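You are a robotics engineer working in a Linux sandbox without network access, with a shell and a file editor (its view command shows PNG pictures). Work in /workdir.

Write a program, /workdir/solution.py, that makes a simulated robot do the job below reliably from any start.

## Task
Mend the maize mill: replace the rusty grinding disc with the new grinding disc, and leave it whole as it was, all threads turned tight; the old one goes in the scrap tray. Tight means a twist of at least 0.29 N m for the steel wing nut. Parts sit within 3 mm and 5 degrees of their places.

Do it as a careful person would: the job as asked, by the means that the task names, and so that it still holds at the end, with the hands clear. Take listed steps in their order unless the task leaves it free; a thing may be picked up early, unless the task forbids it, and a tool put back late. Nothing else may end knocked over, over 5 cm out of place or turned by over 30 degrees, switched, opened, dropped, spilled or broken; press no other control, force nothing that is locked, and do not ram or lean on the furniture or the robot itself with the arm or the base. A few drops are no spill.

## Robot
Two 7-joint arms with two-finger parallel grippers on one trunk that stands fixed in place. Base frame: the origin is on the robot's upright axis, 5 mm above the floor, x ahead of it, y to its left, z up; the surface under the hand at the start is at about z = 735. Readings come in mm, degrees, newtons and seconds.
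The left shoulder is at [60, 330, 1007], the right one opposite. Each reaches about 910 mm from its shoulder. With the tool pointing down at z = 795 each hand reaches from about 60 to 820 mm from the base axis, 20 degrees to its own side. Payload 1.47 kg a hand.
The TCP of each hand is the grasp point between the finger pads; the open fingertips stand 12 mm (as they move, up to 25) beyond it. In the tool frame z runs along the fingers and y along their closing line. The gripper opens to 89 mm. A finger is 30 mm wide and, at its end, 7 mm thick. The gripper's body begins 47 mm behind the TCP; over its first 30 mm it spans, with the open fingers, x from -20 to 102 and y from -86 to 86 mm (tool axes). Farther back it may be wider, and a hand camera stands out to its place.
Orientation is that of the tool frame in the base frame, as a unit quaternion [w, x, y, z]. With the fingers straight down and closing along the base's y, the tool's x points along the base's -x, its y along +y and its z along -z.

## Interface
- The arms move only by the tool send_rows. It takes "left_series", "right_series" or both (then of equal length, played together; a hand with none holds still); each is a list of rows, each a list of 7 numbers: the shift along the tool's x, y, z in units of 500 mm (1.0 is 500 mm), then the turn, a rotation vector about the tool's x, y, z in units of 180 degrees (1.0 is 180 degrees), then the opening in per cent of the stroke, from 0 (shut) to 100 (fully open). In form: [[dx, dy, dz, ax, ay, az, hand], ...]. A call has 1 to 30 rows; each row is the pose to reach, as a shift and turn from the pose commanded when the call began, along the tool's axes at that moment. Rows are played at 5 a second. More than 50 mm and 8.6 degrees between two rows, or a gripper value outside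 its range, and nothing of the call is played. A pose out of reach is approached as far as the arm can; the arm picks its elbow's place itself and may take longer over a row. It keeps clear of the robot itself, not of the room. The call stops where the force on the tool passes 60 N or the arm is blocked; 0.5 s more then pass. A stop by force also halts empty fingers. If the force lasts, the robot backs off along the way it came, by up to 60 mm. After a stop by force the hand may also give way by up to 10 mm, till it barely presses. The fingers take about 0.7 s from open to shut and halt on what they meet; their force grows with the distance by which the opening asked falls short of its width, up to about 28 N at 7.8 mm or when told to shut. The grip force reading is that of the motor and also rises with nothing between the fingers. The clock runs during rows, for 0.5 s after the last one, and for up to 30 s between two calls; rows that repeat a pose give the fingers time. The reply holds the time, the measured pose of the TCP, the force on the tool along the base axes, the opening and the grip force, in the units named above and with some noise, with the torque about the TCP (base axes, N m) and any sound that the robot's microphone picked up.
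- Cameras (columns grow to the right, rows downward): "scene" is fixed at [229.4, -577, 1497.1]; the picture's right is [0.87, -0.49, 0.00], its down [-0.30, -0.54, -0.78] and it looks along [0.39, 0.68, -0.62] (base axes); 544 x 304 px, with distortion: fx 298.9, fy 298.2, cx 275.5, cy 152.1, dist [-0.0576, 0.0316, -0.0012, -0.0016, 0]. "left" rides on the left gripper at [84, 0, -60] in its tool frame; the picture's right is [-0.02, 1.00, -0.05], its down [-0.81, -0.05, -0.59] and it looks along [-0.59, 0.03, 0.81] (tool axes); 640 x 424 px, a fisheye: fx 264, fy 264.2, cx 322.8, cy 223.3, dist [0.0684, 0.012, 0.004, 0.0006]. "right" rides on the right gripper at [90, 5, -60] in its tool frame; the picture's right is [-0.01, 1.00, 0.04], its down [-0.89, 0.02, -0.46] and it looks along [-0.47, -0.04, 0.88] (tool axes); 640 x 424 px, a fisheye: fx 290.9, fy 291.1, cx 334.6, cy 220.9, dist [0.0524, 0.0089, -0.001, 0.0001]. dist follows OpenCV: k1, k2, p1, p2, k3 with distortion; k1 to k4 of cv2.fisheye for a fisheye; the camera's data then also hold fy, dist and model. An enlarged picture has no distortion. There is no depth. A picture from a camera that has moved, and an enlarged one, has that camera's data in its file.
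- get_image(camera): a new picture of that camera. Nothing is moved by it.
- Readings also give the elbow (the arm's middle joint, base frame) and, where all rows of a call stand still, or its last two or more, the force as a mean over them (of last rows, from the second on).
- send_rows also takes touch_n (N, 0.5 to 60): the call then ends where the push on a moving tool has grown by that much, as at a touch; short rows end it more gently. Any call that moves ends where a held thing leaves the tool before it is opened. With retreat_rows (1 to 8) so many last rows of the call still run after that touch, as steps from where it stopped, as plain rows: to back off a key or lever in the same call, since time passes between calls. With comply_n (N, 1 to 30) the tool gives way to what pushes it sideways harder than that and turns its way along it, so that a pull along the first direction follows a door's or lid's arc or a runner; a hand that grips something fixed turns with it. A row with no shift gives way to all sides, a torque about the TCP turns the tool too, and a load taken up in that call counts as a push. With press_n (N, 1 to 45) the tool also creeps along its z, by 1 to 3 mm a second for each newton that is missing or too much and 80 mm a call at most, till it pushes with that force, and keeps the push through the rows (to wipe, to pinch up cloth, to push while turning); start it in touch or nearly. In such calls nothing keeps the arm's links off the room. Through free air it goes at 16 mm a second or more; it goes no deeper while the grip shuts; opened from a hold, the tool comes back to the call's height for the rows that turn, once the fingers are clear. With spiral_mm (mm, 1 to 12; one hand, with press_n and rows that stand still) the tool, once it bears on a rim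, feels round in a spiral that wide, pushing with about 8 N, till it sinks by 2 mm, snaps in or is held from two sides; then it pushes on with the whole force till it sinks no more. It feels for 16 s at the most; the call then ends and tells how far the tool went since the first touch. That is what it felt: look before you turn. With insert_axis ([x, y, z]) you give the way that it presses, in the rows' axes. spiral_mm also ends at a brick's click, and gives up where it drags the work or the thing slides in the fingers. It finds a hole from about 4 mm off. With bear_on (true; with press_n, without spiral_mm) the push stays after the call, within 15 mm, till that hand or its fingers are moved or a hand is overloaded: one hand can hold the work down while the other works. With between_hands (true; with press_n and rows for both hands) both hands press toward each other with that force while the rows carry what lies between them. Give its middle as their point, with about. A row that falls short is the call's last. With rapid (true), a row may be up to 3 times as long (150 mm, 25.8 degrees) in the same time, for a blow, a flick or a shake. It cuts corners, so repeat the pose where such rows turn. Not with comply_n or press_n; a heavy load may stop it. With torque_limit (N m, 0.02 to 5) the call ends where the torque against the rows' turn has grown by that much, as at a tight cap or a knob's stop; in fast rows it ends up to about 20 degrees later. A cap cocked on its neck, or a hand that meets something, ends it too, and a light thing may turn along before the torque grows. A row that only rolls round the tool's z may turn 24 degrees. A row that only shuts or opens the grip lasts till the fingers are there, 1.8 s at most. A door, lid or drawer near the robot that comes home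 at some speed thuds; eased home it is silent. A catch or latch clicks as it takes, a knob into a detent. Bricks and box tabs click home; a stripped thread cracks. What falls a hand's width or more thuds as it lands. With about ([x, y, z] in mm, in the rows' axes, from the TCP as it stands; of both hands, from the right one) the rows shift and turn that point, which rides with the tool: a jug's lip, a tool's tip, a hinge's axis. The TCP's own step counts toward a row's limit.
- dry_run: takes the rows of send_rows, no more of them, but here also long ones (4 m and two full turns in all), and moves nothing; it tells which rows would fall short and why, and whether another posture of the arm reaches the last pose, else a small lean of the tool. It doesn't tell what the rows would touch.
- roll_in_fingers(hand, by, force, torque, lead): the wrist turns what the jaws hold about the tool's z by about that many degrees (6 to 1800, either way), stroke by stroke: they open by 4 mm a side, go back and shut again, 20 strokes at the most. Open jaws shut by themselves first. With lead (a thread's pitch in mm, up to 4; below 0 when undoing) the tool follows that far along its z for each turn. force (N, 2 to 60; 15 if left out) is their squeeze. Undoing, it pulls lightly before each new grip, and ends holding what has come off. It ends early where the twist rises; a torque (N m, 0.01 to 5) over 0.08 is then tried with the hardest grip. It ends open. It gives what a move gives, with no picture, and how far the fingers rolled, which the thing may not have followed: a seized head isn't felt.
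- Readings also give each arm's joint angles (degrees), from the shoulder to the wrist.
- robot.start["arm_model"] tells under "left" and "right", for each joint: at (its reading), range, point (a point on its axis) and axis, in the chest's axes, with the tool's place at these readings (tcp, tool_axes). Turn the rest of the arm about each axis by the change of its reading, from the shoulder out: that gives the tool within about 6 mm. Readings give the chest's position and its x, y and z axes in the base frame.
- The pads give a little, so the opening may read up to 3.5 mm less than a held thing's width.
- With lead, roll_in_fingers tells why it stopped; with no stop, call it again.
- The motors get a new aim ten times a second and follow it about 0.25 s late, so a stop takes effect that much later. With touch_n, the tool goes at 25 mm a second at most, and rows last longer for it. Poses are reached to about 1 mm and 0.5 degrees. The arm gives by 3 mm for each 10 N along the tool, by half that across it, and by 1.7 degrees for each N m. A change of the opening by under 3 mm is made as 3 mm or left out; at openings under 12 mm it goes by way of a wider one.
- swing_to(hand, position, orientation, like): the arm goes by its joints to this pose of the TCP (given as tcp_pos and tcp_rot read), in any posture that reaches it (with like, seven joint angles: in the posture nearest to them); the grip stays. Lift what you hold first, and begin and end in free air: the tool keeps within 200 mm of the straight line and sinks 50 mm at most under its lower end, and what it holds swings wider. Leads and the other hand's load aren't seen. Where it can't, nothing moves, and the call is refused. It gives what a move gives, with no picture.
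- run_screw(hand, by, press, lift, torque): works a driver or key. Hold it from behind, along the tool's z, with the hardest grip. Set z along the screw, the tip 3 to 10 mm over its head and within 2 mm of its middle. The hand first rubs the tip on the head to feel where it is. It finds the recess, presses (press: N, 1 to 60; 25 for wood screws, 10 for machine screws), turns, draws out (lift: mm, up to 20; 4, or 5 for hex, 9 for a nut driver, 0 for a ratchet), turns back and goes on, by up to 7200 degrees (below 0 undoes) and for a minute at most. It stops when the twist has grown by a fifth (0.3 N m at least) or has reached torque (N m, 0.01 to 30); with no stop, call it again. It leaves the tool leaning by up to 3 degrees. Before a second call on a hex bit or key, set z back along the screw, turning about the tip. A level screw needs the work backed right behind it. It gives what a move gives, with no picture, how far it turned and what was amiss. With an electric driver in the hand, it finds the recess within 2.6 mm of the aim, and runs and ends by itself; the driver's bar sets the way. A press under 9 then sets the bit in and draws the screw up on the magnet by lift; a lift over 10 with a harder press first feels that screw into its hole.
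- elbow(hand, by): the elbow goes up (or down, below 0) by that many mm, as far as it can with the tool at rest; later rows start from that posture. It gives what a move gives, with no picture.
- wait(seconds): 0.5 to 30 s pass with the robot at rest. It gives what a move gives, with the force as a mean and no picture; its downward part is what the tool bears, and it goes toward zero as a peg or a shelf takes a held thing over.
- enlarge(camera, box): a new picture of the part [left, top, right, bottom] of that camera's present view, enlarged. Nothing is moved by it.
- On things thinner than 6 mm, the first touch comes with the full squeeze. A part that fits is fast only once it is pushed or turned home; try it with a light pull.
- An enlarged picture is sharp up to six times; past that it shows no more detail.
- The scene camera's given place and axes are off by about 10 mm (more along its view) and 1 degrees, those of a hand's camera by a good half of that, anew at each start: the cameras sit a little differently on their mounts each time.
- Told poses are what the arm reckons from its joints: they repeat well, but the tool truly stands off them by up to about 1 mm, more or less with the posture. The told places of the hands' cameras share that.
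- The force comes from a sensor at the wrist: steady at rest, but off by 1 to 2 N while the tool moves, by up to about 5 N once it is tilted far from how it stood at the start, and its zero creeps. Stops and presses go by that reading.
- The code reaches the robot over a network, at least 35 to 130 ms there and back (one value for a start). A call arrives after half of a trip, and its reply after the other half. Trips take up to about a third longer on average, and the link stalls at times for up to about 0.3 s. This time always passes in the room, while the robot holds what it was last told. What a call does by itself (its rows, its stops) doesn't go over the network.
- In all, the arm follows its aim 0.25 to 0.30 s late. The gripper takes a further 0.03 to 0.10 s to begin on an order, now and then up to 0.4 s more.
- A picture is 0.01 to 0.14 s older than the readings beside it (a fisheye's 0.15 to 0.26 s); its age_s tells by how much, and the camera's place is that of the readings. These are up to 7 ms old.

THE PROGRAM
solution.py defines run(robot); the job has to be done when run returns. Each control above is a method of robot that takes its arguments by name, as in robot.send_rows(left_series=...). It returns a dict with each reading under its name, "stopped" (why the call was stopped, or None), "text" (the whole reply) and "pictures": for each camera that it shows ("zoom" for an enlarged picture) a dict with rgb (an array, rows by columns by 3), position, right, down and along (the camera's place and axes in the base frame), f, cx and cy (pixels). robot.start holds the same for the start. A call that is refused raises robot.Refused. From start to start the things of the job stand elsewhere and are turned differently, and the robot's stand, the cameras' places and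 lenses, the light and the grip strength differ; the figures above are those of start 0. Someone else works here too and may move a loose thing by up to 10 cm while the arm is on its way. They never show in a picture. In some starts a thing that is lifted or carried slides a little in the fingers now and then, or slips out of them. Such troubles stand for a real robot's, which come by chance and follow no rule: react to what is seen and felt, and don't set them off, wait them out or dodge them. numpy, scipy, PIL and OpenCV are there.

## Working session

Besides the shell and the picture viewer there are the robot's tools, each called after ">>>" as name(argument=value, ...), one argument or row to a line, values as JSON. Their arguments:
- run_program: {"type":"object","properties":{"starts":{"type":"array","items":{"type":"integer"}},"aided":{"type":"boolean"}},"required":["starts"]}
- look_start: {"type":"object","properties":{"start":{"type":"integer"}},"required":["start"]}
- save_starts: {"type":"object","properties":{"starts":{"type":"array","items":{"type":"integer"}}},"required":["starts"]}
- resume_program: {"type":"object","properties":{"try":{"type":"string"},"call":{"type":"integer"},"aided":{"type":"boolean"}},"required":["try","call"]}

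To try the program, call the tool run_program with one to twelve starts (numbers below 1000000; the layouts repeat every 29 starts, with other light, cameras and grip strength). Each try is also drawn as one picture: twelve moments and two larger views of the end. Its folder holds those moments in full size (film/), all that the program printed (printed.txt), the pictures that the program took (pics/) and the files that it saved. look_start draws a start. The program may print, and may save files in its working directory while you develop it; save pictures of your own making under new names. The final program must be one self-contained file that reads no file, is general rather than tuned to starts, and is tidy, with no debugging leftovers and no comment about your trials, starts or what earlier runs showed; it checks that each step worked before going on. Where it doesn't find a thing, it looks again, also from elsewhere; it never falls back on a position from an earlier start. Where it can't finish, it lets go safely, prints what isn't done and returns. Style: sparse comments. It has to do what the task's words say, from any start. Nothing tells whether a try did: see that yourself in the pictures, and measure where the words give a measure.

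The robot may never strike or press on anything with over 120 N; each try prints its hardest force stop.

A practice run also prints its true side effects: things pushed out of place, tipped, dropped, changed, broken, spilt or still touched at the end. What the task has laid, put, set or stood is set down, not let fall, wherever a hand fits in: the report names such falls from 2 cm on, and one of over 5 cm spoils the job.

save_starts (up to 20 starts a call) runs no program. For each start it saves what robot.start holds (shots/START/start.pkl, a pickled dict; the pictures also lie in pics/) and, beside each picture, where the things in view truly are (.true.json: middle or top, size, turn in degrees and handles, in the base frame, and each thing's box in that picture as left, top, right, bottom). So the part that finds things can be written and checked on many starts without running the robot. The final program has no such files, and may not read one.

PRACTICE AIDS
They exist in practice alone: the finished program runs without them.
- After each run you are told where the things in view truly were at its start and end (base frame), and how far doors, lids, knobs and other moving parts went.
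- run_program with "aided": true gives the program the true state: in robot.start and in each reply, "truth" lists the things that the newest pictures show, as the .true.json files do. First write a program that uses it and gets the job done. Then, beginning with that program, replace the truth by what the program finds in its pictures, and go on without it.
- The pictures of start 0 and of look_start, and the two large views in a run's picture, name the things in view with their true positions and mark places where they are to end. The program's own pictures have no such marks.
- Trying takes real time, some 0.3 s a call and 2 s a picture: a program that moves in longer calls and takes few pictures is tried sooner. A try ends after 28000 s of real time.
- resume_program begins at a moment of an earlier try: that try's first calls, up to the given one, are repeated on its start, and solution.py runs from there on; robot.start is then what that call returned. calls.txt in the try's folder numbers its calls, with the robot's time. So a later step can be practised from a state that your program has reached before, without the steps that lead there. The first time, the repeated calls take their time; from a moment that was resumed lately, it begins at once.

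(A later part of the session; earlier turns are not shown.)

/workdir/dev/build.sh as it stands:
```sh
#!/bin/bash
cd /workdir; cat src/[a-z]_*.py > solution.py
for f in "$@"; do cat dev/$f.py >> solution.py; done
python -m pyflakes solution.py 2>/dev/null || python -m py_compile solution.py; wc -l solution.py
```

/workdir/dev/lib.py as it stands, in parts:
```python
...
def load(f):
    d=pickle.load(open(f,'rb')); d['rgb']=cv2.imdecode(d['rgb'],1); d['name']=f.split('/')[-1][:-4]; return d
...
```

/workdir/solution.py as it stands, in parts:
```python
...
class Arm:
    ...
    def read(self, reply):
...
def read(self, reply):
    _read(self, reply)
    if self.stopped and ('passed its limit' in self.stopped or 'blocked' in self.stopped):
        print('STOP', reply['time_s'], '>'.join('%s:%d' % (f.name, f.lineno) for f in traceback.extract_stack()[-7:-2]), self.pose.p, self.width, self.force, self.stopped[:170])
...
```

>>> run_program(
  starts=[442,443,444,445,446,447,448,449,470],
)

```text
start 442: the program ran to its end; ended at 984 s after 564 calls; force stops 0; side effects: none; picture: runs/040_start442/film.png
truly, at the start (base frame, mm): new grinding disc middle [644.0, 220.0, 742.0], turned 2.0 degrees; brass thrust cup middle [575.0, 32.0, 868.0], turned -89.0 degrees; mill bridge middle [575.0, 32.0, 893.0], turned -89.0 degrees; steel wing nut middle [510.0, 31.0, 896.0], turned -89.0 degrees; steel wing nut middle [640.0, 33.0, 897.0], turned 61.0 degrees; rusty grinding disc middle [575.0, 32.0, 849.0], turned -89.0 degrees; scrap top [671.0, -286.0, 735.0], turned -76.0 degrees
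truly, at the end (base frame, mm): new grinding disc middle [575.0, 32.0, 849.0], turned -180.0 degrees; brass thrust cup middle [575.0, 32.0, 868.0], turned -90.0 degrees; mill bridge middle [575.0, 32.0, 893.0], turned -89.0 degrees; steel wing nut middle [510.0, 31.0, 896.0], turned -23.0 degrees; steel wing nut middle [640.0, 33.0, 896.0], turned -23.0 degrees; rusty grinding disc middle [672.0, -287.0, 746.0], turned -135.0 degrees; scrap top [671.0, -286.0, 735.0], turned -76.0 degrees
Trying again: the rusty disc slipped out of the fingers.
The near wing nut is tight at 0.50 N m.
The far wing nut is tight at 0.51 N m.
The near wing nut is tight at 0.51 N m.
The mill is mended.

start 443: the program ran to its end; ended at 1150 s after 583 calls; force stops 0; side effects: none; picture: runs/040_start443/film.png
truly, at the start (base frame, mm): new grinding disc middle [805.0, 92.0, 748.0], turned 180.0 degrees; brass thrust cup middle [638.0, 103.0, 887.0], turned -96.0 degrees; mill bridge middle [638.0, 103.0, 914.0], turned -96.0 degrees; steel wing nut middle [567.0, 111.0, 918.0], turned -96.0 degrees; steel wing nut middle [709.0, 96.0, 918.0], turned -96.0 degrees; rusty grinding disc middle [638.0, 103.0, 866.0], turned -96.0 degrees; scrap top [744.0, -160.0, 740.0], turned -59.0 degrees; press pillar middle [576.0, 264.0, 782.0], turned -168.0 degrees
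truly, at the end (base frame, mm): new grinding disc middle [638.0, 104.0, 866.0], turned -96.0 degrees; brass thrust cup middle [638.0, 103.0, 887.0], turned -95.0 degrees; mill bridge middle [638.0, 103.0, 914.0], turned -95.0 degrees; steel wing nut middle [567.0, 111.0, 918.0], turned -113.0 degrees; steel wing nut middle [709.0, 96.0, 918.0], turned -115.0 degrees; rusty grinding disc middle [746.0, -161.0, 752.0], turned -135.0 degrees; scrap top [744.0, -160.0, 740.0], turned -59.0 degrees
The near wing nut is tight at 0.48 N m.
The far wing nut is tight at 0.49 N m.
The near wing nut is tight at 0.50 N m.
The mill is mended.

start 444: the program ran to its end; ended at 1007 s after 576 calls; force stops 0; side effects: none; picture: runs/040_start444/film.png
truly, at the start (base frame, mm): new grinding disc middle [425.0, 153.0, 750.0], turned -107.0 degrees; brass thrust cup middle [603.0, 123.0, 884.0], turned -94.0 degrees; mill bridge middle [603.0, 123.0, 910.0], turned -94.0 degrees; steel wing nut middle [534.0, 128.0, 914.0], turned -94.0 degrees; steel wing nut middle [672.0, 118.0, 914.0], turned -94.0 degrees; rusty grinding disc middle [603.0, 123.0, 864.0], turned -94.0 degrees; scrap top [606.0, -180.0, 743.0], turned -47.0 degrees
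truly, at the end (base frame, mm): new grinding disc middle [603.0, 123.0, 864.0], turned -95.0 degrees; brass thrust cup middle [603.0, 123.0, 884.0], turned -94.0 degrees; mill bridge middle [604.0, 123.0, 910.0], turned -94.0 degrees; steel wing nut middle [534.0, 128.0, 914.0], turned -97.0 degrees; steel wing nut middle [672.0, 118.0, 914.0], turned -98.0 degrees; rusty grinding disc middle [609.0, -180.0, 754.0], turned -124.0 degrees; scrap top [606.0, -180.0, 743.0], turned -47.0 degrees
The near wing nut is tight at 0.48 N m.
The far wing nut is tight at 0.54 N m.
The near wing nut is tight at 0.51 N m.
The mill is mended.

start 445: the program ran to its end; ended at 1147 s after 589 calls; force stops 0; side effects: none; picture: runs/040_start445/film.png
truly, at the start (base frame, mm): new grinding disc middle [448.0, 241.0, 751.0], turned 63.0 degrees; brass thrust cup middle [627.0, 64.0, 894.0], turned -89.0 degrees; mill bridge middle [627.0, 64.0, 921.0], turned -89.0 degrees; steel wing nut middle [554.0, 63.0, 926.0], turned -89.0 degrees; steel wing nut middle [701.0, 65.0, 926.0], turned -89.0 degrees; rusty grinding disc middle [627.0, 64.0, 872.0], turned -89.0 degrees; scrap top [651.0, -233.0, 743.0], turned -74.0 degrees
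truly, at the end (base frame, mm): new grinding disc middle [628.0, 64.0, 872.0], turned 1.0 degrees; brass thrust cup middle [627.0, 64.0, 894.0], turned -89.0 degrees; mill bridge middle [627.0, 64.0, 921.0], turned -89.0 degrees; steel wing nut middle [554.0, 63.0, 925.0], turned -147.0 degrees; steel wing nut middle [701.0, 65.0, 925.0], turned 62.0 degrees; rusty grinding disc middle [653.0, -233.0, 755.0], turned 165.0 degrees; scrap top [651.0, -233.0, 743.0], turned -74.0 degrees; toilet roll middle [559.0, 451.0, 786.0], turned 82.0 degrees
The near wing nut is tight at 0.51 N m.
The far wing nut is tight at 0.52 N m.
The near wing nut is tight at 0.50 N m.
The mill is mended.

start 446: the program ran to its end; ended at 1041 s after 580 calls; force stops 0; side effects: none; picture: runs/040_start446/film.png
truly, at the start (base frame, mm): new grinding disc middle [457.0, 132.0, 752.0], turned 114.0 degrees; brass thrust cup middle [644.0, 135.0, 884.0], turned -93.0 degrees; mill bridge middle [644.0, 135.0, 910.0], turned -93.0 degrees; steel wing nut middle [576.0, 139.0, 914.0], turned -93.0 degrees; steel wing nut middle [712.0, 132.0, 914.0], turned -93.0 degrees; rusty grinding disc middle [644.0, 135.0, 864.0], turned -93.0 degrees; scrap top [698.0, -193.0, 745.0], turned -91.0 degrees; press pillar middle [538.0, 285.0, 787.0], turned -163.0 degrees; tin of peaches middle [652.0, 349.0, 800.0], turned -78.0 degrees
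truly, at the end (base frame, mm): new grinding disc middle [645.0, 136.0, 864.0], turned 177.0 degrees; brass thrust cup middle [644.0, 135.0, 884.0], turned -93.0 degrees; mill bridge middle [644.0, 135.0, 910.0], turned -93.0 degrees; steel wing nut middle [576.0, 139.0, 914.0], turned -163.0 degrees; steel wing nut middle [712.0, 132.0, 914.0], turned 24.0 degrees; rusty grinding disc middle [702.0, -192.0, 756.0], turned -150.0 degrees; scrap top [698.0, -193.0, 745.0], turned -91.0 degrees
Trying again: the bridge slipped out of the fingers.
The near wing nut is tight at 0.73 N m.
The far wing nut is tight at 0.52 N m.
The near wing nut is tight at 0.52 N m.
The mill is mended.

start 447: the program ran to its end; ended at 1017 s after 582 calls; force stops 0; side effects: none; picture: runs/040_start447/film.png
truly, at the start (base frame, mm): new grinding disc middle [517.0, 254.0, 748.0], turned 21.0 degrees; brass thrust cup middle [598.0, 87.0, 882.0], turned -89.0 degrees; mill bridge middle [598.0, 87.0, 908.0], turned -89.0 degrees; steel wing nut middle [529.0, 85.0, 912.0], turned 29.0 degrees; steel wing nut middle [667.0, 88.0, 913.0], turned -69.0 degrees; rusty grinding disc middle [598.0, 87.0, 862.0], turned -89.0 degrees; scrap top [578.0, -236.0, 741.0], turned -108.0 degrees
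truly, at the end (base frame, mm): new grinding disc middle [599.0, 87.0, 862.0], turned 1.0 degrees; brass thrust cup middle [599.0, 87.0, 882.0], turned -90.0 degrees; mill bridge middle [599.0, 86.0, 908.0], turned -88.0 degrees; steel wing nut middle [529.0, 85.0, 912.0], turned -144.0 degrees; steel wing nut middle [667.0, 88.0, 912.0], turned -113.0 degrees; rusty grinding disc middle [579.0, -238.0, 752.0], turned -139.0 degrees; scrap top [578.0, -236.0, 741.0], turned -108.0 degrees; green plastic beaker middle [400.0, -459.0, 785.0], turned -164.0 degrees
Trying again: the new disc is not where it was.
The near wing nut is tight at 0.49 N m.
The far wing nut is tight at 0.50 N m.
The near wing nut is tight at 0.51 N m.
The mill is mended.

start 448: the program ran to its end; ended at 973 s after 563 calls; force stops 0; side effects: none; picture: runs/040_start448/film.png
truly, at the start (base frame, mm): new grinding disc middle [593.0, 332.0, 754.0], turned -130.0 degrees; brass thrust cup middle [633.0, 162.0, 883.0], turned -90.0 degrees; mill bridge middle [633.0, 162.0, 909.0], turned -90.0 degrees; steel wing nut middle [566.0, 162.0, 914.0], turned -33.0 degrees; steel wing nut middle [699.0, 163.0, 912.0], turned -90.0 degrees; rusty grinding disc middle [633.0, 162.0, 864.0], turned -90.0 degrees; scrap top [579.0, -135.0, 748.0], turned -111.0 degrees; bottle of bleach middle [428.0, 459.0, 873.0], turned -44.0 degrees
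truly, at the end (base frame, mm): new grinding disc middle [633.0, 162.0, 864.0], turned -180.0 degrees; brass thrust cup middle [633.0, 162.0, 883.0], turned -90.0 degrees; mill bridge middle [633.0, 162.0, 909.0], turned -90.0 degrees; steel wing nut middle [566.0, 162.0, 912.0], turned -136.0 degrees; steel wing nut middle [699.0, 163.0, 912.0], turned -108.0 degrees; rusty grinding disc middle [581.0, -136.0, 758.0], turned -124.0 degrees; scrap top [579.0, -135.0, 748.0], turned -111.0 degrees; bottle of bleach middle [428.0, 459.0, 873.0], turned -44.0 degrees
The near wing nut is tight at 0.50 N m.
The far wing nut is tight at 0.49 N m.
The near wing nut is tight at 0.46 N m.
The mill is mended.

start 449: the program ran to its end; ended at 973 s after 553 calls; force stops 0; side effects: none; picture: runs/040_start449/film.png
truly, at the start (base frame, mm): new grinding disc middle [479.0, 101.0, 741.0], turned -168.0 degrees; brass thrust cup middle [627.0, 108.0, 866.0], turned -96.0 degrees; mill bridge middle [627.0, 108.0, 890.0], turned -96.0 degrees; steel wing nut middle [563.0, 114.0, 895.0], turned 138.0 degrees; steel wing nut middle [691.0, 101.0, 896.0], turned -160.0 degrees; rusty grinding disc middle [627.0, 108.0, 847.0], turned -96.0 degrees; scrap top [618.0, -183.0, 735.0], turned -119.0 degrees
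truly, at the end (base frame, mm): new grinding disc middle [627.0, 108.0, 847.0], turned -5.0 degrees; brass thrust cup middle [627.0, 108.0, 866.0], turned -97.0 degrees; mill bridge middle [627.0, 109.0, 890.0], turned -96.0 degrees; steel wing nut middle [563.0, 114.0, 894.0], turned -27.0 degrees; steel wing nut middle [691.0, 101.0, 894.0], turned -27.0 degrees; rusty grinding disc middle [620.0, -182.0, 746.0], turned -164.0 degrees; scrap top [618.0, -183.0, 735.0], turned -119.0 degrees
The near wing nut is tight at 0.49 N m.
The far wing nut is tight at 0.47 N m.
The near wing nut is tight at 0.46 N m.
The mill is mended.

start 470: the program ran to its end; ended at 1253 s after 615 calls; force stops 0; side effects: none; picture: runs/040_start470/film.png
truly, at the start (base frame, mm): new grinding disc middle [394.0, 127.0, 759.0], turned 134.0 degrees; brass thrust cup middle [641.0, 69.0, 885.0], turned -85.0 degrees; mill bridge middle [641.0, 69.0, 910.0], turned -85.0 degrees; steel wing nut middle [576.0, 63.0, 915.0], turned 107.0 degrees; steel wing nut middle [706.0, 75.0, 914.0], turned -147.0 degrees; rusty grinding disc middle [641.0, 69.0, 866.0], turned -85.0 degrees; scrap top [651.0, -249.0, 753.0], turned -71.0 degrees; blue plastic beaker middle [547.0, 356.0, 796.0], turned 38.0 degrees
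truly, at the end (base frame, mm): new grinding disc middle [640.0, 69.0, 866.0], turned -175.0 degrees; brass thrust cup middle [641.0, 69.0, 885.0], turned -84.0 degrees; mill bridge middle [641.0, 69.0, 910.0], turned -85.0 degrees; steel wing nut middle [576.0, 63.0, 913.0], turned -109.0 degrees; steel wing nut middle [706.0, 75.0, 913.0], turned -109.0 degrees; rusty grinding disc middle [650.0, -250.0, 763.0], turned 155.0 degrees; scrap top [651.0, -249.0, 753.0], turned -71.0 degrees
The near wing nut is tight at 0.57 N m.
The far wing nut is tight at 0.53 N m.
The near wing nut is tight at 0.50 N m.
The mill is mended.
```

```bash
cd /workdir && dev/build.sh && awk 'length>120' solution.py; grep -n -i "development\|truth\|open(\|pickle\|traceback\|\.save\|imwrite" solution.py; echo "-- prints"; grep -n "print(" solution.py | cut -c1-130; echo "-- comments"; grep -n "#" solution.py | grep -v -- "# ----" | cut -c1-140; echo "-- unused names"; python - <<'E'
import ast,re
s=open('solution.py').read(); t=ast.parse(s)
names={n.name for n in ast.walk(t) if isinstance(n,(ast.FunctionDef,ast.ClassDef))}|{x.id for n in t.body if isinstance(n,ast.Assign) for tg in n.targets for x in ast.walk(tg) if isinstance(x,ast.Name)}
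print([n for n in names if len(re.findall(r'\b'+n+r'\b',s))<2 and not n.startswith('__')])
E
cp solution.py dev/solution_v6.py; rm -rf dev/src_v6; cp -r src dev/src_v6
```

```text
1874 solution.py
-- prints
1822:                return print(f'The {nut.name} is tight at {twist:.2f} N m.')
1835:                print(f'Trying again: {trouble}.')
1862:            print(f'Giving up: {trouble}.')
1874:    print(f'Not done: {"; ".join(undone)}.' if undone else 'The mill is mended.')
-- comments
710:OFF_TABLE = 1.  # stands in height maps for the space before the front edge
891:    level: float  # along the part's axis: of the fingertips where it stands, of the pads where it has fallen
892:    across: float = None  # the tool's yaw against the part, if it matters
893:    edgewise: float = 11  # how far toward the lower edge of a pitched pad the part may sit
899:    symmetry: int  # 0 if round
900:    guide: float  # top of the stud or pin that it goes over
901:    rests: tuple  # its directions that may point down when it lies still
902:    holds: tuple  # the usual one first
918:    aside: float = 0  # from the middle of the pads toward an edge
-- unused names
[]
```

>>> run_program(
  starts=[450,451,452,453,454,455,456,457,458,459,460,461],
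)

```text
start 450: the program ran to its end; ended at 1232 s after 641 calls; force stops 0; side effects: none; picture: runs/041_start450/film.png
truly, at the start (base frame, mm): new grinding disc middle [479.0, 153.0, 749.0], turned -52.0 degrees; brass thrust cup middle [646.0, 99.0, 880.0], turned -91.0 degrees; mill bridge middle [646.0, 99.0, 906.0], turned -91.0 degrees; steel wing nut middle [578.0, 100.0, 909.0], turned -91.0 degrees; steel wing nut middle [713.0, 97.0, 909.0], turned -91.0 degrees; rusty grinding disc middle [646.0, 99.0, 860.0], turned -91.0 degrees; scrap top [744.0, -218.0, 742.0], turned -91.0 degrees
truly, at the end (base frame, mm): new grinding disc middle [646.0, 99.0, 860.0], turned -1.0 degrees; brass thrust cup middle [646.0, 98.0, 880.0], turned -92.0 degrees; mill bridge middle [647.0, 99.0, 906.0], turned -91.0 degrees; steel wing nut middle [578.0, 100.0, 909.0], turned -8.0 degrees; steel wing nut middle [713.0, 97.0, 909.0], turned 142.0 degrees; rusty grinding disc middle [746.0, -216.0, 753.0], turned 0.0 degrees; scrap top [744.0, -218.0, 742.0], turned -91.0 degrees; blue plastic beaker middle [579.0, -455.0, 786.0], turned 1.0 degrees
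Trying again: the rusty disc slipped out of the fingers.
The near wing nut is tight at 0.49 N m.
The far wing nut is tight at 0.48 N m.
The near wing nut is tight at 0.48 N m.
The mill is mended.

start 451: the program ran to its end; ended at 963 s after 532 calls; force stops 0; side effects: none; picture: runs/041_start451/film.png
truly, at the start (base frame, mm): new grinding disc middle [781.0, 27.0, 742.0], turned -115.0 degrees; brass thrust cup middle [619.0, 127.0, 867.0], turned -86.0 degrees; mill bridge middle [619.0, 127.0, 892.0], turned -86.0 degrees; steel wing nut middle [555.0, 122.0, 895.0], turned -86.0 degrees; steel wing nut middle [684.0, 131.0, 895.0], turned -86.0 degrees; rusty grinding disc middle [619.0, 127.0, 848.0], turned -86.0 degrees; scrap top [593.0, -161.0, 735.0], turned -64.0 degrees; jar of honey middle [476.0, 478.0, 784.0], turned 177.0 degrees; scrap tray middle [593.0, -161.0, 745.0], turned -64.0 degrees
truly, at the end (base frame, mm): new grinding disc middle [620.0, 126.0, 848.0], turned -87.0 degrees; brass thrust cup middle [620.0, 126.0, 867.0], turned -85.0 degrees; mill bridge middle [620.0, 127.0, 892.0], turned -86.0 degrees; steel wing nut middle [555.0, 122.0, 895.0], turned -38.0 degrees; steel wing nut middle [684.0, 131.0, 895.0], turned -39.0 degrees; rusty grinding disc middle [593.0, -162.0, 746.0], turned -169.0 degrees; scrap top [593.0, -161.0, 735.0], turned -64.0 degrees; jar of honey middle [476.0, 478.0, 784.0], turned 177.0 degrees
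The near wing nut is tight at 0.46 N m.
The far wing nut is tight at 0.46 N m.
The near wing nut is tight at 0.46 N m.
The mill is mended.

start 452: the program ran to its end; ended at 1050 s after 582 calls; force stops 0; side effects: none; picture: runs/041_start452/film.png
truly, at the start (base frame, mm): new grinding disc middle [460.0, 32.0, 757.0], turned -150.0 degrees; brass thrust cup middle [595.0, 167.0, 886.0], turned -83.0 degrees; mill bridge middle [595.0, 167.0, 912.0], turned -83.0 degrees; steel wing nut middle [529.0, 159.0, 915.0], turned -83.0 degrees; steel wing nut middle [662.0, 175.0, 916.0], turned 41.0 degrees; rusty grinding disc middle [595.0, 167.0, 867.0], turned -83.0 degrees; scrap top [499.0, -147.0, 750.0], turned -60.0 degrees; scrap tray middle [499.0, -147.0, 760.0], turned -60.0 degrees
truly, at the end (base frame, mm): new grinding disc middle [596.0, 166.0, 867.0], turned -83.0 degrees; brass thrust cup middle [595.0, 167.0, 886.0], turned -19.0 degrees; mill bridge middle [596.0, 168.0, 912.0], turned -83.0 degrees; steel wing nut middle [529.0, 159.0, 915.0], turned 7.0 degrees; steel wing nut middle [662.0, 175.0, 915.0], turned 8.0 degrees; rusty grinding disc middle [500.0, -147.0, 761.0], turned 135.0 degrees; scrap top [499.0, -147.0, 750.0], turned -60.0 degrees
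Trying again: the brass cup slipped out of the fingers.
Trying again: the rusty disc is not where it was.
Trying again: the rusty disc slipped out of the fingers.
The near wing nut is tight at 0.46 N m.
The far wing nut is tight at 0.48 N m.
The near wing nut is tight at 0.47 N m.
The mill is mended.

start 453: the program ran to its end; ended at 669 s after 264 calls; force stops 0; side effects: none; picture: runs/041_start453/film.png
truly, at the start (base frame, mm): new grinding disc middle [501.0, 160.0, 752.0], turned -131.0 degrees; brass thrust cup middle [637.0, 152.0, 880.0], turned -94.0 degrees; mill bridge middle [637.0, 152.0, 905.0], turned -94.0 degrees; steel wing nut middle [571.0, 157.0, 911.0], turned -10.0 degrees; steel wing nut middle [703.0, 147.0, 911.0], turned 149.0 degrees; rusty grinding disc middle [637.0, 152.0, 861.0], turned -94.0 degrees; scrap top [492.0, -101.0, 745.0], turned -99.0 degrees; scrap tray middle [492.0, -101.0, 755.0], turned -99.0 degrees
truly, at the end (base frame, mm): new grinding disc middle [501.0, 160.0, 752.0], turned -131.0 degrees; brass thrust cup middle [637.0, 152.0, 880.0], turned -94.0 degrees; mill bridge middle [637.0, 152.0, 905.0], turned -94.0 degrees; steel wing nut middle [574.0, 162.0, 753.0], turned 118.0 degrees; steel wing nut middle [703.0, 147.0, 911.0], turned 149.0 degrees; rusty grinding disc middle [637.0, 152.0, 861.0], turned -94.0 degrees; scrap top [492.0, -101.0, 745.0], turned -99.0 degrees; bottle of bleach middle [639.0, 620.0, 871.0], turned 93.0 degrees
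Trying again: the near wing nut has shifted in the fingers.
Trying again: the near wing nut has shifted in the fingers.
Trying again: the near wing nut is not seen where it was put.
Trying again: the near wing nut is out of reach.
Trying again: the near wing nut is out of reach.
Trying again: the near wing nut is out of reach.
Trying again: the near wing nut is out of reach.
Giving up: the near wing nut is out of reach.
Not done: take off the near wing nut; take off the far wing nut; take off the bridge; take off the brass cup; take off the rusty disc; put the rusty disc in the scrap tray; put on the new disc; put on the brass cup; put on the bridge; screw on the near wing nut; screw on the far wing nut; go over the near wing nut again.

start 454: the program ran to its end; ended at 1330 s after 707 calls; force stops 0; side effects: none; picture: runs/041_start454/film.png
truly, at the start (base frame, mm): new grinding disc middle [639.0, 356.0, 747.0], turned 21.0 degrees; brass thrust cup middle [627.0, 44.0, 874.0], turned -89.0 degrees; mill bridge middle [627.0, 44.0, 899.0], turned -89.0 degrees; steel wing nut middle [561.0, 43.0, 905.0], turned 116.0 degrees; steel wing nut middle [692.0, 45.0, 905.0], turned 147.0 degrees; rusty grinding disc middle [627.0, 44.0, 855.0], turned -89.0 degrees; scrap top [703.0, -238.0, 740.0], turned -85.0 degrees
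truly, at the end (base frame, mm): new grinding disc middle [627.0, 43.0, 855.0], turned 1.0 degrees; brass thrust cup middle [627.0, 44.0, 874.0], turned -22.0 degrees; mill bridge middle [626.0, 43.0, 899.0], turned -89.0 degrees; steel wing nut middle [561.0, 43.0, 903.0], turned -33.0 degrees; steel wing nut middle [692.0, 45.0, 903.0], turned -30.0 degrees; rusty grinding disc middle [705.0, -237.0, 751.0], turned -115.0 degrees; scrap top [703.0, -238.0, 740.0], turned -85.0 degrees; jar of honey middle [563.0, -453.0, 789.0], turned -18.0 degrees
Trying again: the rusty disc is not where it was.
Trying again: the new disc slipped out of the fingers.
Trying again: the brass cup slipped out of the fingers.
The near wing nut is tight at 0.48 N m.
The far wing nut is tight at 0.45 N m.
The near wing nut is tight at 0.48 N m.
The mill is mended.

start 455: the program ran to its end; ended at 1352 s after 679 calls; force stops 0; side effects: none; picture: runs/041_start455/film.png
truly, at the start (base frame, mm): new grinding disc middle [483.0, 413.0, 747.0], turned -45.0 degrees; mill bridge middle [663.0, 130.0, 910.0], turned -85.0 degrees; steel wing nut middle [593.0, 124.0, 915.0], turned 7.0 degrees; steel wing nut middle [733.0, 136.0, 916.0], turned 44.0 degrees; rusty grinding disc middle [663.0, 130.0, 863.0], turned -85.0 degrees; scrap top [709.0, -222.0, 739.0], turned -91.0 degrees
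truly, at the end (base frame, mm): new grinding disc middle [663.0, 130.0, 863.0], turned -175.0 degrees; brass thrust cup middle [663.0, 130.0, 883.0], turned -85.0 degrees; mill bridge middle [664.0, 130.0, 910.0], turned -85.0 degrees; steel wing nut middle [593.0, 124.0, 914.0], turned -68.0 degrees; steel wing nut middle [733.0, 136.0, 914.0], turned -81.0 degrees; rusty grinding disc middle [711.0, -222.0, 751.0], turned -120.0 degrees; scrap top [709.0, -222.0, 739.0], turned -91.0 degrees
Trying again: the bridge slipped out of the fingers.
The near wing nut is tight at 0.50 N m.
The far wing nut is tight at 0.45 N m.
The near wing nut is tight at 0.47 N m.
The mill is mended.

start 456: the program ran to its end; ended at 1144 s after 588 calls; force stops 0; side effects: none; picture: runs/041_start456/film.png
truly, at the start (base frame, mm): new grinding disc middle [550.0, 257.0, 755.0], turned -24.0 degrees; brass thrust cup middle [629.0, 75.0, 891.0], turned -85.0 degrees; mill bridge middle [629.0, 75.0, 918.0], turned -85.0 degrees; steel wing nut middle [559.0, 69.0, 921.0], turned -85.0 degrees; steel wing nut middle [699.0, 81.0, 923.0], turned -81.0 degrees; rusty grinding disc middle [629.0, 75.0, 870.0], turned -85.0 degrees; scrap top [524.0, -185.0, 747.0], turned -95.0 degrees
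truly, at the end (base frame, mm): new grinding disc middle [630.0, 75.0, 870.0], turned -85.0 degrees; brass thrust cup middle [629.0, 75.0, 891.0], turned -86.0 degrees; mill bridge middle [630.0, 75.0, 918.0], turned -85.0 degrees; steel wing nut middle [559.0, 69.0, 921.0], turned -33.0 degrees; steel wing nut middle [699.0, 81.0, 921.0], turned -33.0 degrees; rusty grinding disc middle [528.0, -183.0, 759.0], turned -125.0 degrees; scrap top [524.0, -185.0, 747.0], turned -95.0 degrees; press pillar middle [484.0, -458.0, 789.0], turned -68.0 degrees; toilet roll middle [563.0, 480.0, 791.0], turned -164.0 degrees
The near wing nut is tight at 0.49 N m.
The far wing nut is tight at 0.47 N m.
The near wing nut is tight at 0.47 N m.
The mill is mended.

start 457: the program ran to its end; ended at 955 s after 523 calls; force stops 0; side effects: none; picture: runs/041_start457/film.png
truly, at the start (base frame, mm): new grinding disc middle [386.0, 69.0, 743.0], turned -63.0 degrees; brass thrust cup middle [601.0, 144.0, 865.0], turned -92.0 degrees; mill bridge middle [601.0, 144.0, 889.0], turned -92.0 degrees; steel wing nut middle [538.0, 147.0, 893.0], turned -92.0 degrees; steel wing nut middle [663.0, 142.0, 893.0], turned 86.0 degrees; rusty grinding disc middle [601.0, 144.0, 847.0], turned -92.0 degrees; scrap top [686.0, -114.0, 737.0], turned -52.0 degrees
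truly, at the end (base frame, mm): new grinding disc middle [601.0, 145.0, 847.0], turned -2.0 degrees; brass thrust cup middle [601.0, 144.0, 865.0], turned -92.0 degrees; mill bridge middle [601.0, 145.0, 889.0], turned -92.0 degrees; steel wing nut middle [538.0, 147.0, 893.0], turned -148.0 degrees; steel wing nut middle [663.0, 142.0, 893.0], turned -120.0 degrees; rusty grinding disc middle [686.0, -114.0, 747.0], turned 170.0 degrees; scrap top [686.0, -114.0, 737.0], turned -52.0 degrees; bottle of bleach middle [609.0, 702.0, 863.0], turned -62.0 degrees
The near wing nut is tight at 0.47 N m.
The far wing nut is tight at 0.49 N m.
The near wing nut is tight at 0.50 N m.
The mill is mended.

start 458: the program ran to its end; ended at 894 s after 516 calls; force stops 0; side effects: none; picture: runs/041_start458/film.png
truly, at the start (base frame, mm): new grinding disc middle [420.0, 267.0, 758.0], turned 133.0 degrees; brass thrust cup middle [603.0, 121.0, 881.0], turned -95.0 degrees; mill bridge middle [603.0, 121.0, 905.0], turned -95.0 degrees; steel wing nut middle [539.0, 126.0, 911.0], turned 82.0 degrees; steel wing nut middle [666.0, 116.0, 909.0], turned -95.0 degrees; rusty grinding disc middle [603.0, 121.0, 863.0], turned -95.0 degrees; scrap top [544.0, -193.0, 751.0], turned -49.0 degrees
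truly, at the end (base frame, mm): new grinding disc middle [603.0, 121.0, 863.0], turned 175.0 degrees; brass thrust cup middle [603.0, 122.0, 881.0], turned -94.0 degrees; mill bridge middle [603.0, 122.0, 905.0], turned -95.0 degrees; steel wing nut middle [539.0, 126.0, 909.0], turned -101.0 degrees; steel wing nut middle [666.0, 116.0, 909.0], turned -101.0 degrees; rusty grinding disc middle [545.0, -192.0, 761.0], turned 175.0 degrees; scrap top [544.0, -193.0, 751.0], turned -49.0 degrees
The near wing nut is tight at 0.52 N m.
The far wing nut is tight at 0.50 N m.
The near wing nut is tight at 0.46 N m.
The mill is mended.

start 459: the program ran to its end; ended at 1304 s after 706 calls; force stops 0; side effects: none; picture: runs/041_start459/film.png
truly, at the start (base frame, mm): new grinding disc middle [501.0, 194.0, 744.0], turned -115.0 degrees; brass thrust cup middle [570.0, 2.0, 879.0], turned -89.0 degrees; mill bridge middle [570.0, 2.0, 906.0], turned -89.0 degrees; steel wing nut middle [500.0, 1.0, 909.0], turned -89.0 degrees; steel wing nut middle [640.0, 3.0, 909.0], turned -89.0 degrees; rusty grinding disc middle [570.0, 2.0, 859.0], turned -89.0 degrees; scrap top [476.0, -266.0, 737.0], turned -111.0 degrees
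truly, at the end (base frame, mm): new grinding disc middle [571.0, 1.0, 859.0], turned -90.0 degrees; brass thrust cup middle [571.0, 2.0, 879.0], turned -89.0 degrees; mill bridge middle [570.0, 1.0, 905.0], turned -89.0 degrees; steel wing nut middle [500.0, 1.0, 909.0], turned -58.0 degrees; steel wing nut middle [640.0, 3.0, 909.0], turned -87.0 degrees; rusty grinding disc middle [477.0, -267.0, 748.0], turned -95.0 degrees; scrap top [476.0, -266.0, 737.0], turned -111.0 degrees
Trying again: the new disc was not found.
The near wing nut is tight at 0.50 N m.
The far wing nut is tight at 0.53 N m.
The near wing nut is tight at 0.46 N m.
The mill is mended.

start 460: the program ran to its end; ended at 1421 s after 729 calls; force stops 0; side effects: none; picture: runs/041_start460/film.png
truly, at the start (base frame, mm): new grinding disc middle [542.0, 269.0, 758.0], turned 147.0 degrees; brass thrust cup middle [633.0, 49.0, 885.0], turned -92.0 degrees; mill bridge middle [633.0, 49.0, 910.0], turned -92.0 degrees; steel wing nut middle [568.0, 52.0, 914.0], turned -92.0 degrees; steel wing nut middle [699.0, 47.0, 916.0], turned -142.0 degrees; rusty grinding disc middle [633.0, 49.0, 866.0], turned -92.0 degrees; scrap top [577.0, -204.0, 752.0], turned -105.0 degrees; scrap tray middle [577.0, -204.0, 762.0], turned -105.0 degrees
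truly, at the end (base frame, mm): new grinding disc middle [633.0, 49.0, 866.0], turned 88.0 degrees; brass thrust cup middle [633.0, 49.0, 885.0], turned -91.0 degrees; mill bridge middle [634.0, 49.0, 910.0], turned -92.0 degrees; steel wing nut middle [568.0, 52.0, 913.0], turned -44.0 degrees; steel wing nut middle [699.0, 47.0, 913.0], turned -70.0 degrees; rusty grinding disc middle [579.0, -204.0, 762.0], turned -119.0 degrees; scrap top [577.0, -204.0, 752.0], turned -105.0 degrees; tin of peaches middle [424.0, -473.0, 807.0], turned 19.0 degrees
Trying again: the rusty disc slipped out of the fingers.
Trying again: the new disc slipped out of the fingers.
Trying again: the new disc is not where it was.
Trying again: the bridge slipped out of the fingers.
The near wing nut is tight at 0.48 N m.
The far wing nut is tight at 0.49 N m.
The near wing nut is tight at 0.50 N m.
The mill is mended.

start 461: the program ran to its end; ended at 973 s after 547 calls; force stops 0; side effects: none; picture: runs/041_start461/film.png
truly, at the start (base frame, mm): new grinding disc middle [495.0, 218.0, 749.0], turned 162.0 degrees; brass thrust cup middle [618.0, 130.0, 876.0], turned -93.0 degrees; mill bridge middle [618.0, 130.0, 901.0], turned -93.0 degrees; steel wing nut middle [553.0, 134.0, 905.0], turned -93.0 degrees; steel wing nut middle [683.0, 126.0, 905.0], turned 39.0 degrees; rusty grinding disc middle [618.0, 130.0, 857.0], turned -93.0 degrees; scrap top [636.0, -190.0, 743.0], turned -96.0 degrees
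truly, at the end (base frame, mm): new grinding disc middle [619.0, 130.0, 857.0], turned 87.0 degrees; brass thrust cup middle [619.0, 130.0, 876.0], turned -93.0 degrees; mill bridge middle [619.0, 129.0, 901.0], turned -93.0 degrees; steel wing nut middle [553.0, 134.0, 904.0], turned -96.0 degrees; steel wing nut middle [683.0, 126.0, 904.0], turned -98.0 degrees; rusty grinding disc middle [639.0, -189.0, 753.0], turned -140.0 degrees; scrap top [636.0, -190.0, 743.0], turned -96.0 degrees; jar of honey middle [475.0, 586.0, 791.0], turned 39.0 degrees; press pillar middle [463.0, 416.0, 784.0], turned -84.0 degrees
The near wing nut is tight at 0.47 N m.
The far wing nut is tight at 0.48 N m.
The near wing nut is tight at 0.48 N m.
The mill is mended.
```

View /workdir/runs/041_start453/film.png

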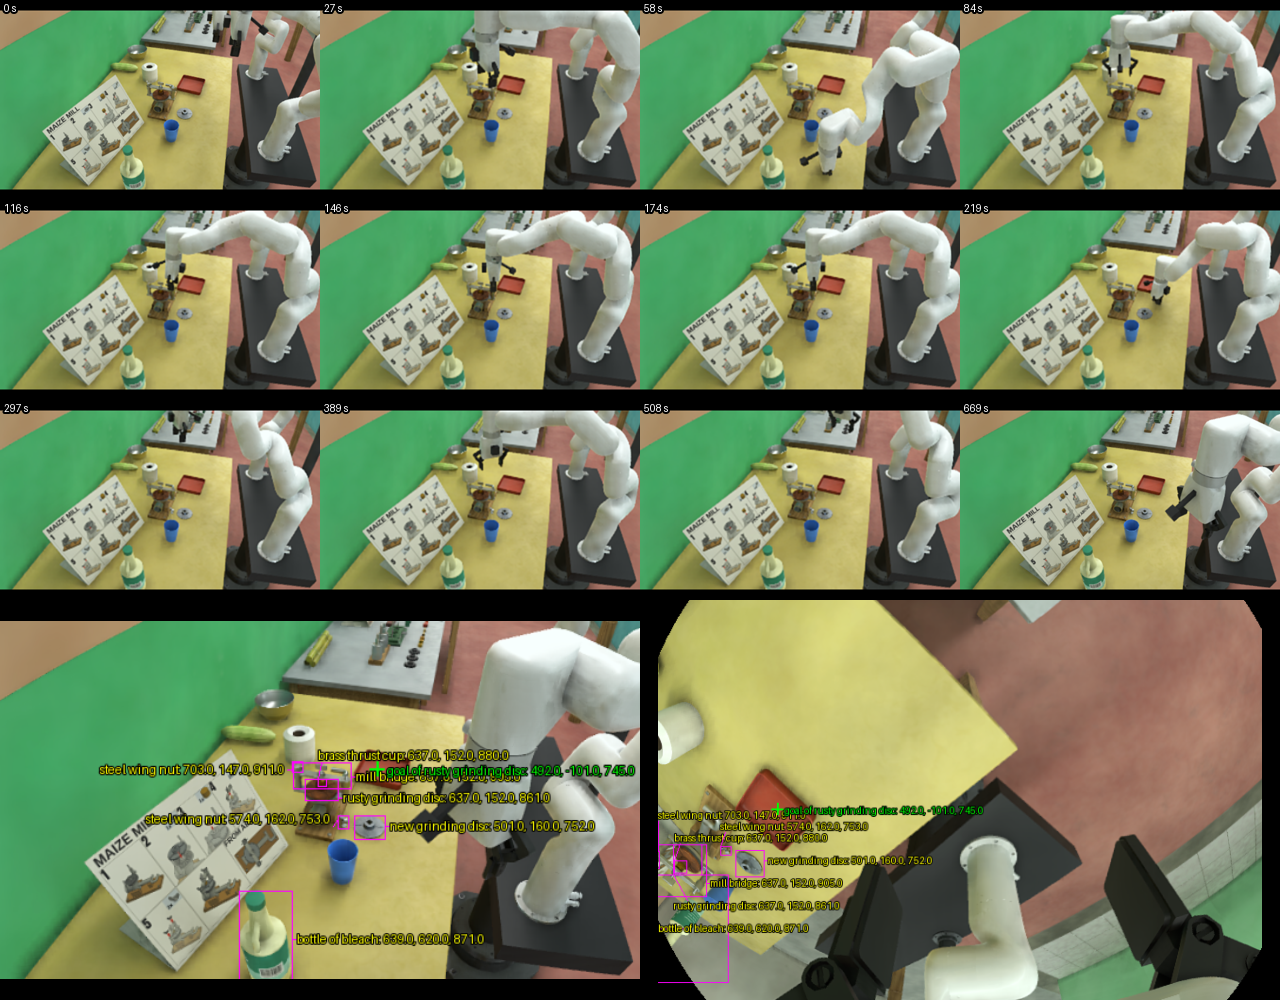

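```bash
cd /workdir && for f in $(grep -l "has shifted" runs/0*/log.txt | tail -3); do echo == $f; grep -v ' pic ' $f | grep -m1 -B5 -A9 "TROUBLE.*has shifted" | grep -v "> \(travel\|inspect\|set_down\|park\)" | sed 's/  */ /g; s/, /,/g; s/ m \[[^]]*\] q \[[^]]*\]//' | uniq | cut -c1-150; done; python - <<'E'
L=[l.split() for l in open('/workdir/runs/041_start453/calls.txt')]
prev=0;o=[]
for n,t,_,k in [l[:4] for l in L]:
    t=float(t); d=t-prev; prev=t
    if 95<int(n)<150: o.append({'send_rows':'%.1f'%d,'enlarge':'[%s]Z'%n,'get_image':'I','swing_to':'S','elbow':'E'}[k])
print(*o)
E
ls runs/041_start453/pics | grep png | sed -n '28,44p' | tr '\n' ' '
```

```text
== runs/024_start327/log.txt
 202.8 105 = held near wing nut score 0.81 in_hand [-1.11 -0.15 30.84] axis [-0.29 0.56] yaw 85.8 [567.2 107.6 932.5] y-19.4 t0.2 
 206.7 106 . send l 15 [437.5,6.8,972.1] w 28.1 f [0.0,-0.2,-0.8] 
 206.7 106 TROUBLE the near wing nut has shifted in the fingers
 206.7 106 > remove near wing nut
 208.0 107 . send l 3 [437.7,6.9,972.2] w 28.1 f [0.0,-0.1,-0.6] 
 210.1 108 . send l 7 [437.7,7.0,813.3] w 28.1 f [-0.1,0.1,-0.4] 
== runs/030_start391/log.txt
 701.0 378 TROUBLE the brass cup cannot be put in place as it is held
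 701.0 378 > search left brass cup
 701.0 378 > identify left brass cup 
 708.3 379 . send l 24 [549.8,495.0,921.6] w 88.4 f [0.2,-0.3,0.1] / heard: thud
 708.3 379 TROUBLE the brass cup has shifted in the fingers
 708.3 379 = seen False brass cup score 0.82 [549.8 495.9 769. ] y19.3 t0.9 TRUE d [-0.2 0.9 0. ] y-137.0 t0
 714.0 380 . send l 25 [538.3,434.6,1129.8] w 88.4 f [-0.2,-0.2,0.2] 
 715.2 381 . send l 3 [538.3,434.6,1129.8] w 88.4 f [0.0,-0.2,0.1] 
 719.8 384 . send l 19 [607.5,512.3,1129.8] w 88.4 f [0.0,-0.2,0.2] 
 721.0 385 . send l 3 [607.5,512.2,1129.9] w 88.4 f [0.0,-0.2,0.1] 
 725.6 388 . send l 19 [505.7,533.5,1130.2] w 88.4 f [0.3,-0.3,0.2] 
== runs/038_start441/log.txt
 209.3 113 . send l 6 [491.6,-79.3,823.2] w 40.0 f [0.2,0.1,-0.1] 
 209.3 114 = held near wing nut score 0.84 in_hand [-0.02 -0.01 31.07] axis [-0.44 -0.26] yaw -90.1 [491.3 -79.3 792.4] y60.0 t0.1 TRUE d [-0.7 -0.3 -
 213.4 115 . send l 8 {'touch_n': 4} [492.1,-80.3,785.6] w 31.6 f [0.3,0.1,-0.3] 
 215.2 116 . send l 6 {'touch_n': 4} [492.6,-80.2,774.7] w 31.6 f [0.5,-0.2,-0.4] 
 215.2 116 TROUBLE the near wing nut has shifted in the fingers
 215.2 116 > remove near wing nut
 216.7 117 . send l 4 [492.8,-80.8,825.3] w 31.6 f [0.1,0.1,-0.2] 
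 217.8 118 . send l 2 [492.8,-80.7,825.2] w 31.6 f [0.1,0.2,-0.2] 
2.4 1.5 0.7 3.9 1.5 2.8 1.4 0.8 3.9 1.5 2.8 1.4 1.2 [109]Z 3.9 1.3 1.3 2.0 [114]Z 2.6 2.2 2.0 1.0 1.4 [120]Z 2.9 1.3 [123]Z 8.0 1.2 I [127]Z 4.4 1.3 I [131]Z 4.5 1.2 I [135]Z 2.3 2.0 [138]Z 6.5 1.2 [141]Z 3.8 0.9 0.9 32.2 1.2 I [148]Z 4.6
088_zoom.png 133_zoom.png 139_zoom.png 146_zoom.png 149_zoom.png 153_left.png 154_zoom.png 157_left.png 158_zoom.png 162_left.png 163_zoom.png 166_zoom.png 169_zoom.png 177_left.png 178_zoom.png 181_left.png 182_zoom.png 
```

```bash
cd /workdir/runs/041_start453/pics && python - <<'E'
import cv2,numpy as np,glob,json
last=sorted(glob.glob('*_zoom.png'))[-1]
fs=['133_zoom.png','139_zoom.png','146_zoom.png',last]
for f in fs: print(f,np.round(json.load(open(f[:-3]+'json'))['position']))
cv2.imwrite('/workdir/dev/s.jpg',np.hstack([cv2.resize(cv2.imread(f),(330,330)) for f in fs]))
E
cd /workdir; for f in runs/024_start327/log.txt runs/038_start441/log.txt; do grep -v ' pic ' $f | grep -m1 -A40 "TROUBLE.*has shifted" | grep "= held\|= seen\|NEWPL\|touch_n" | sed 's/  */ /g; s/, /,/g; s/ m \[[^]]*\] q \[[^]]*\]//; s/axis.*yaw [-0-9.]*//' | head -5 | cut -c1-150; done
```

```text
133_zoom.png [ 659.  179. 1016.]
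139_zoom.png [517.  22. 880.]
146_zoom.png [515.  22. 867.]
299_zoom.png [481. 156. 950.]
 210.1 109 = held near wing nut score 0.33 in_hand [-1.11 -0.15 30.84]  [436.8 7.2 782. ] y-120.0 t0.2 
 213.0 110 . send l 8 {'touch_n': 4} [437.7,6.9,775.3] w 28.1 f [-0.4,0.0,-0.8] 
 214.8 111 . send l 6 {'touch_n': 4} [438.0,6.8,763.9] w 28.1 f [-0.2,0.3,-0.4] 
 216.6 113 = seen False near wing nut score 0.03 [437. 7.4 738.2] y-120.1 t0.0 
 220.5 116 = seen False near wing nut score 0.05 [437. 7.4 738.2] y-120.1 t0.0 
 217.8 119 = held near wing nut score 0.27 in_hand [-0.02 -0.01 31.07]  [492.6 -80.6 794.4] y60.0 t0.1 TRUE d [ 1.6 3.4 -37.6] y-120.0 t26
 222.9 121 . send l 8 {'touch_n': 4} [491.9,-80.1,785.0] w 31.6 f [0.0,0.2,-0.4] 
 224.7 122 . send l 6 {'touch_n': 4} [492.4,-80.6,774.7] w 31.6 f [0.3,-0.2,-0.2] 
 226.6 123 NEWPLACE steel wing nut [491. -85. 850.] -> [ 477. -109. 758.] tilt 0
 226.6 124 = seen False near wing nut score 0.14 [492.3 -80.3 748.7] y59.9 t0.0 TRUE d [15.3 28.7 0.7] y-120.0 t0
```

View /workdir/dev/s.jpg

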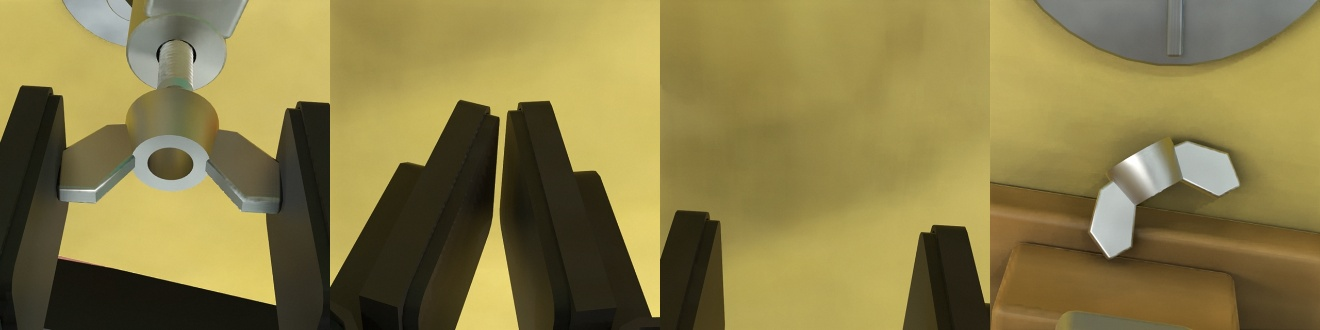

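```bash
cd /workdir/runs/041_start453/film && python - <<'E'
import cv2,numpy as np,glob
ims=[]
for f in sorted(glob.glob('*.png'))[6:10]:
    im=cv2.imread(f); h,w=im.shape[:2]; c=im[int(.45*h):int(.68*h),int(.47*w):int(.62*w)]
    c=cv2.resize(c,(330,290),interpolation=cv2.INTER_CUBIC); cv2.putText(c,f,(5,18),0,.6,(0,0,0),2); ims.append(c)
cv2.imwrite('/workdir/dev/s.jpg',np.hstack(ims))
E
```

```text
(no output)
```

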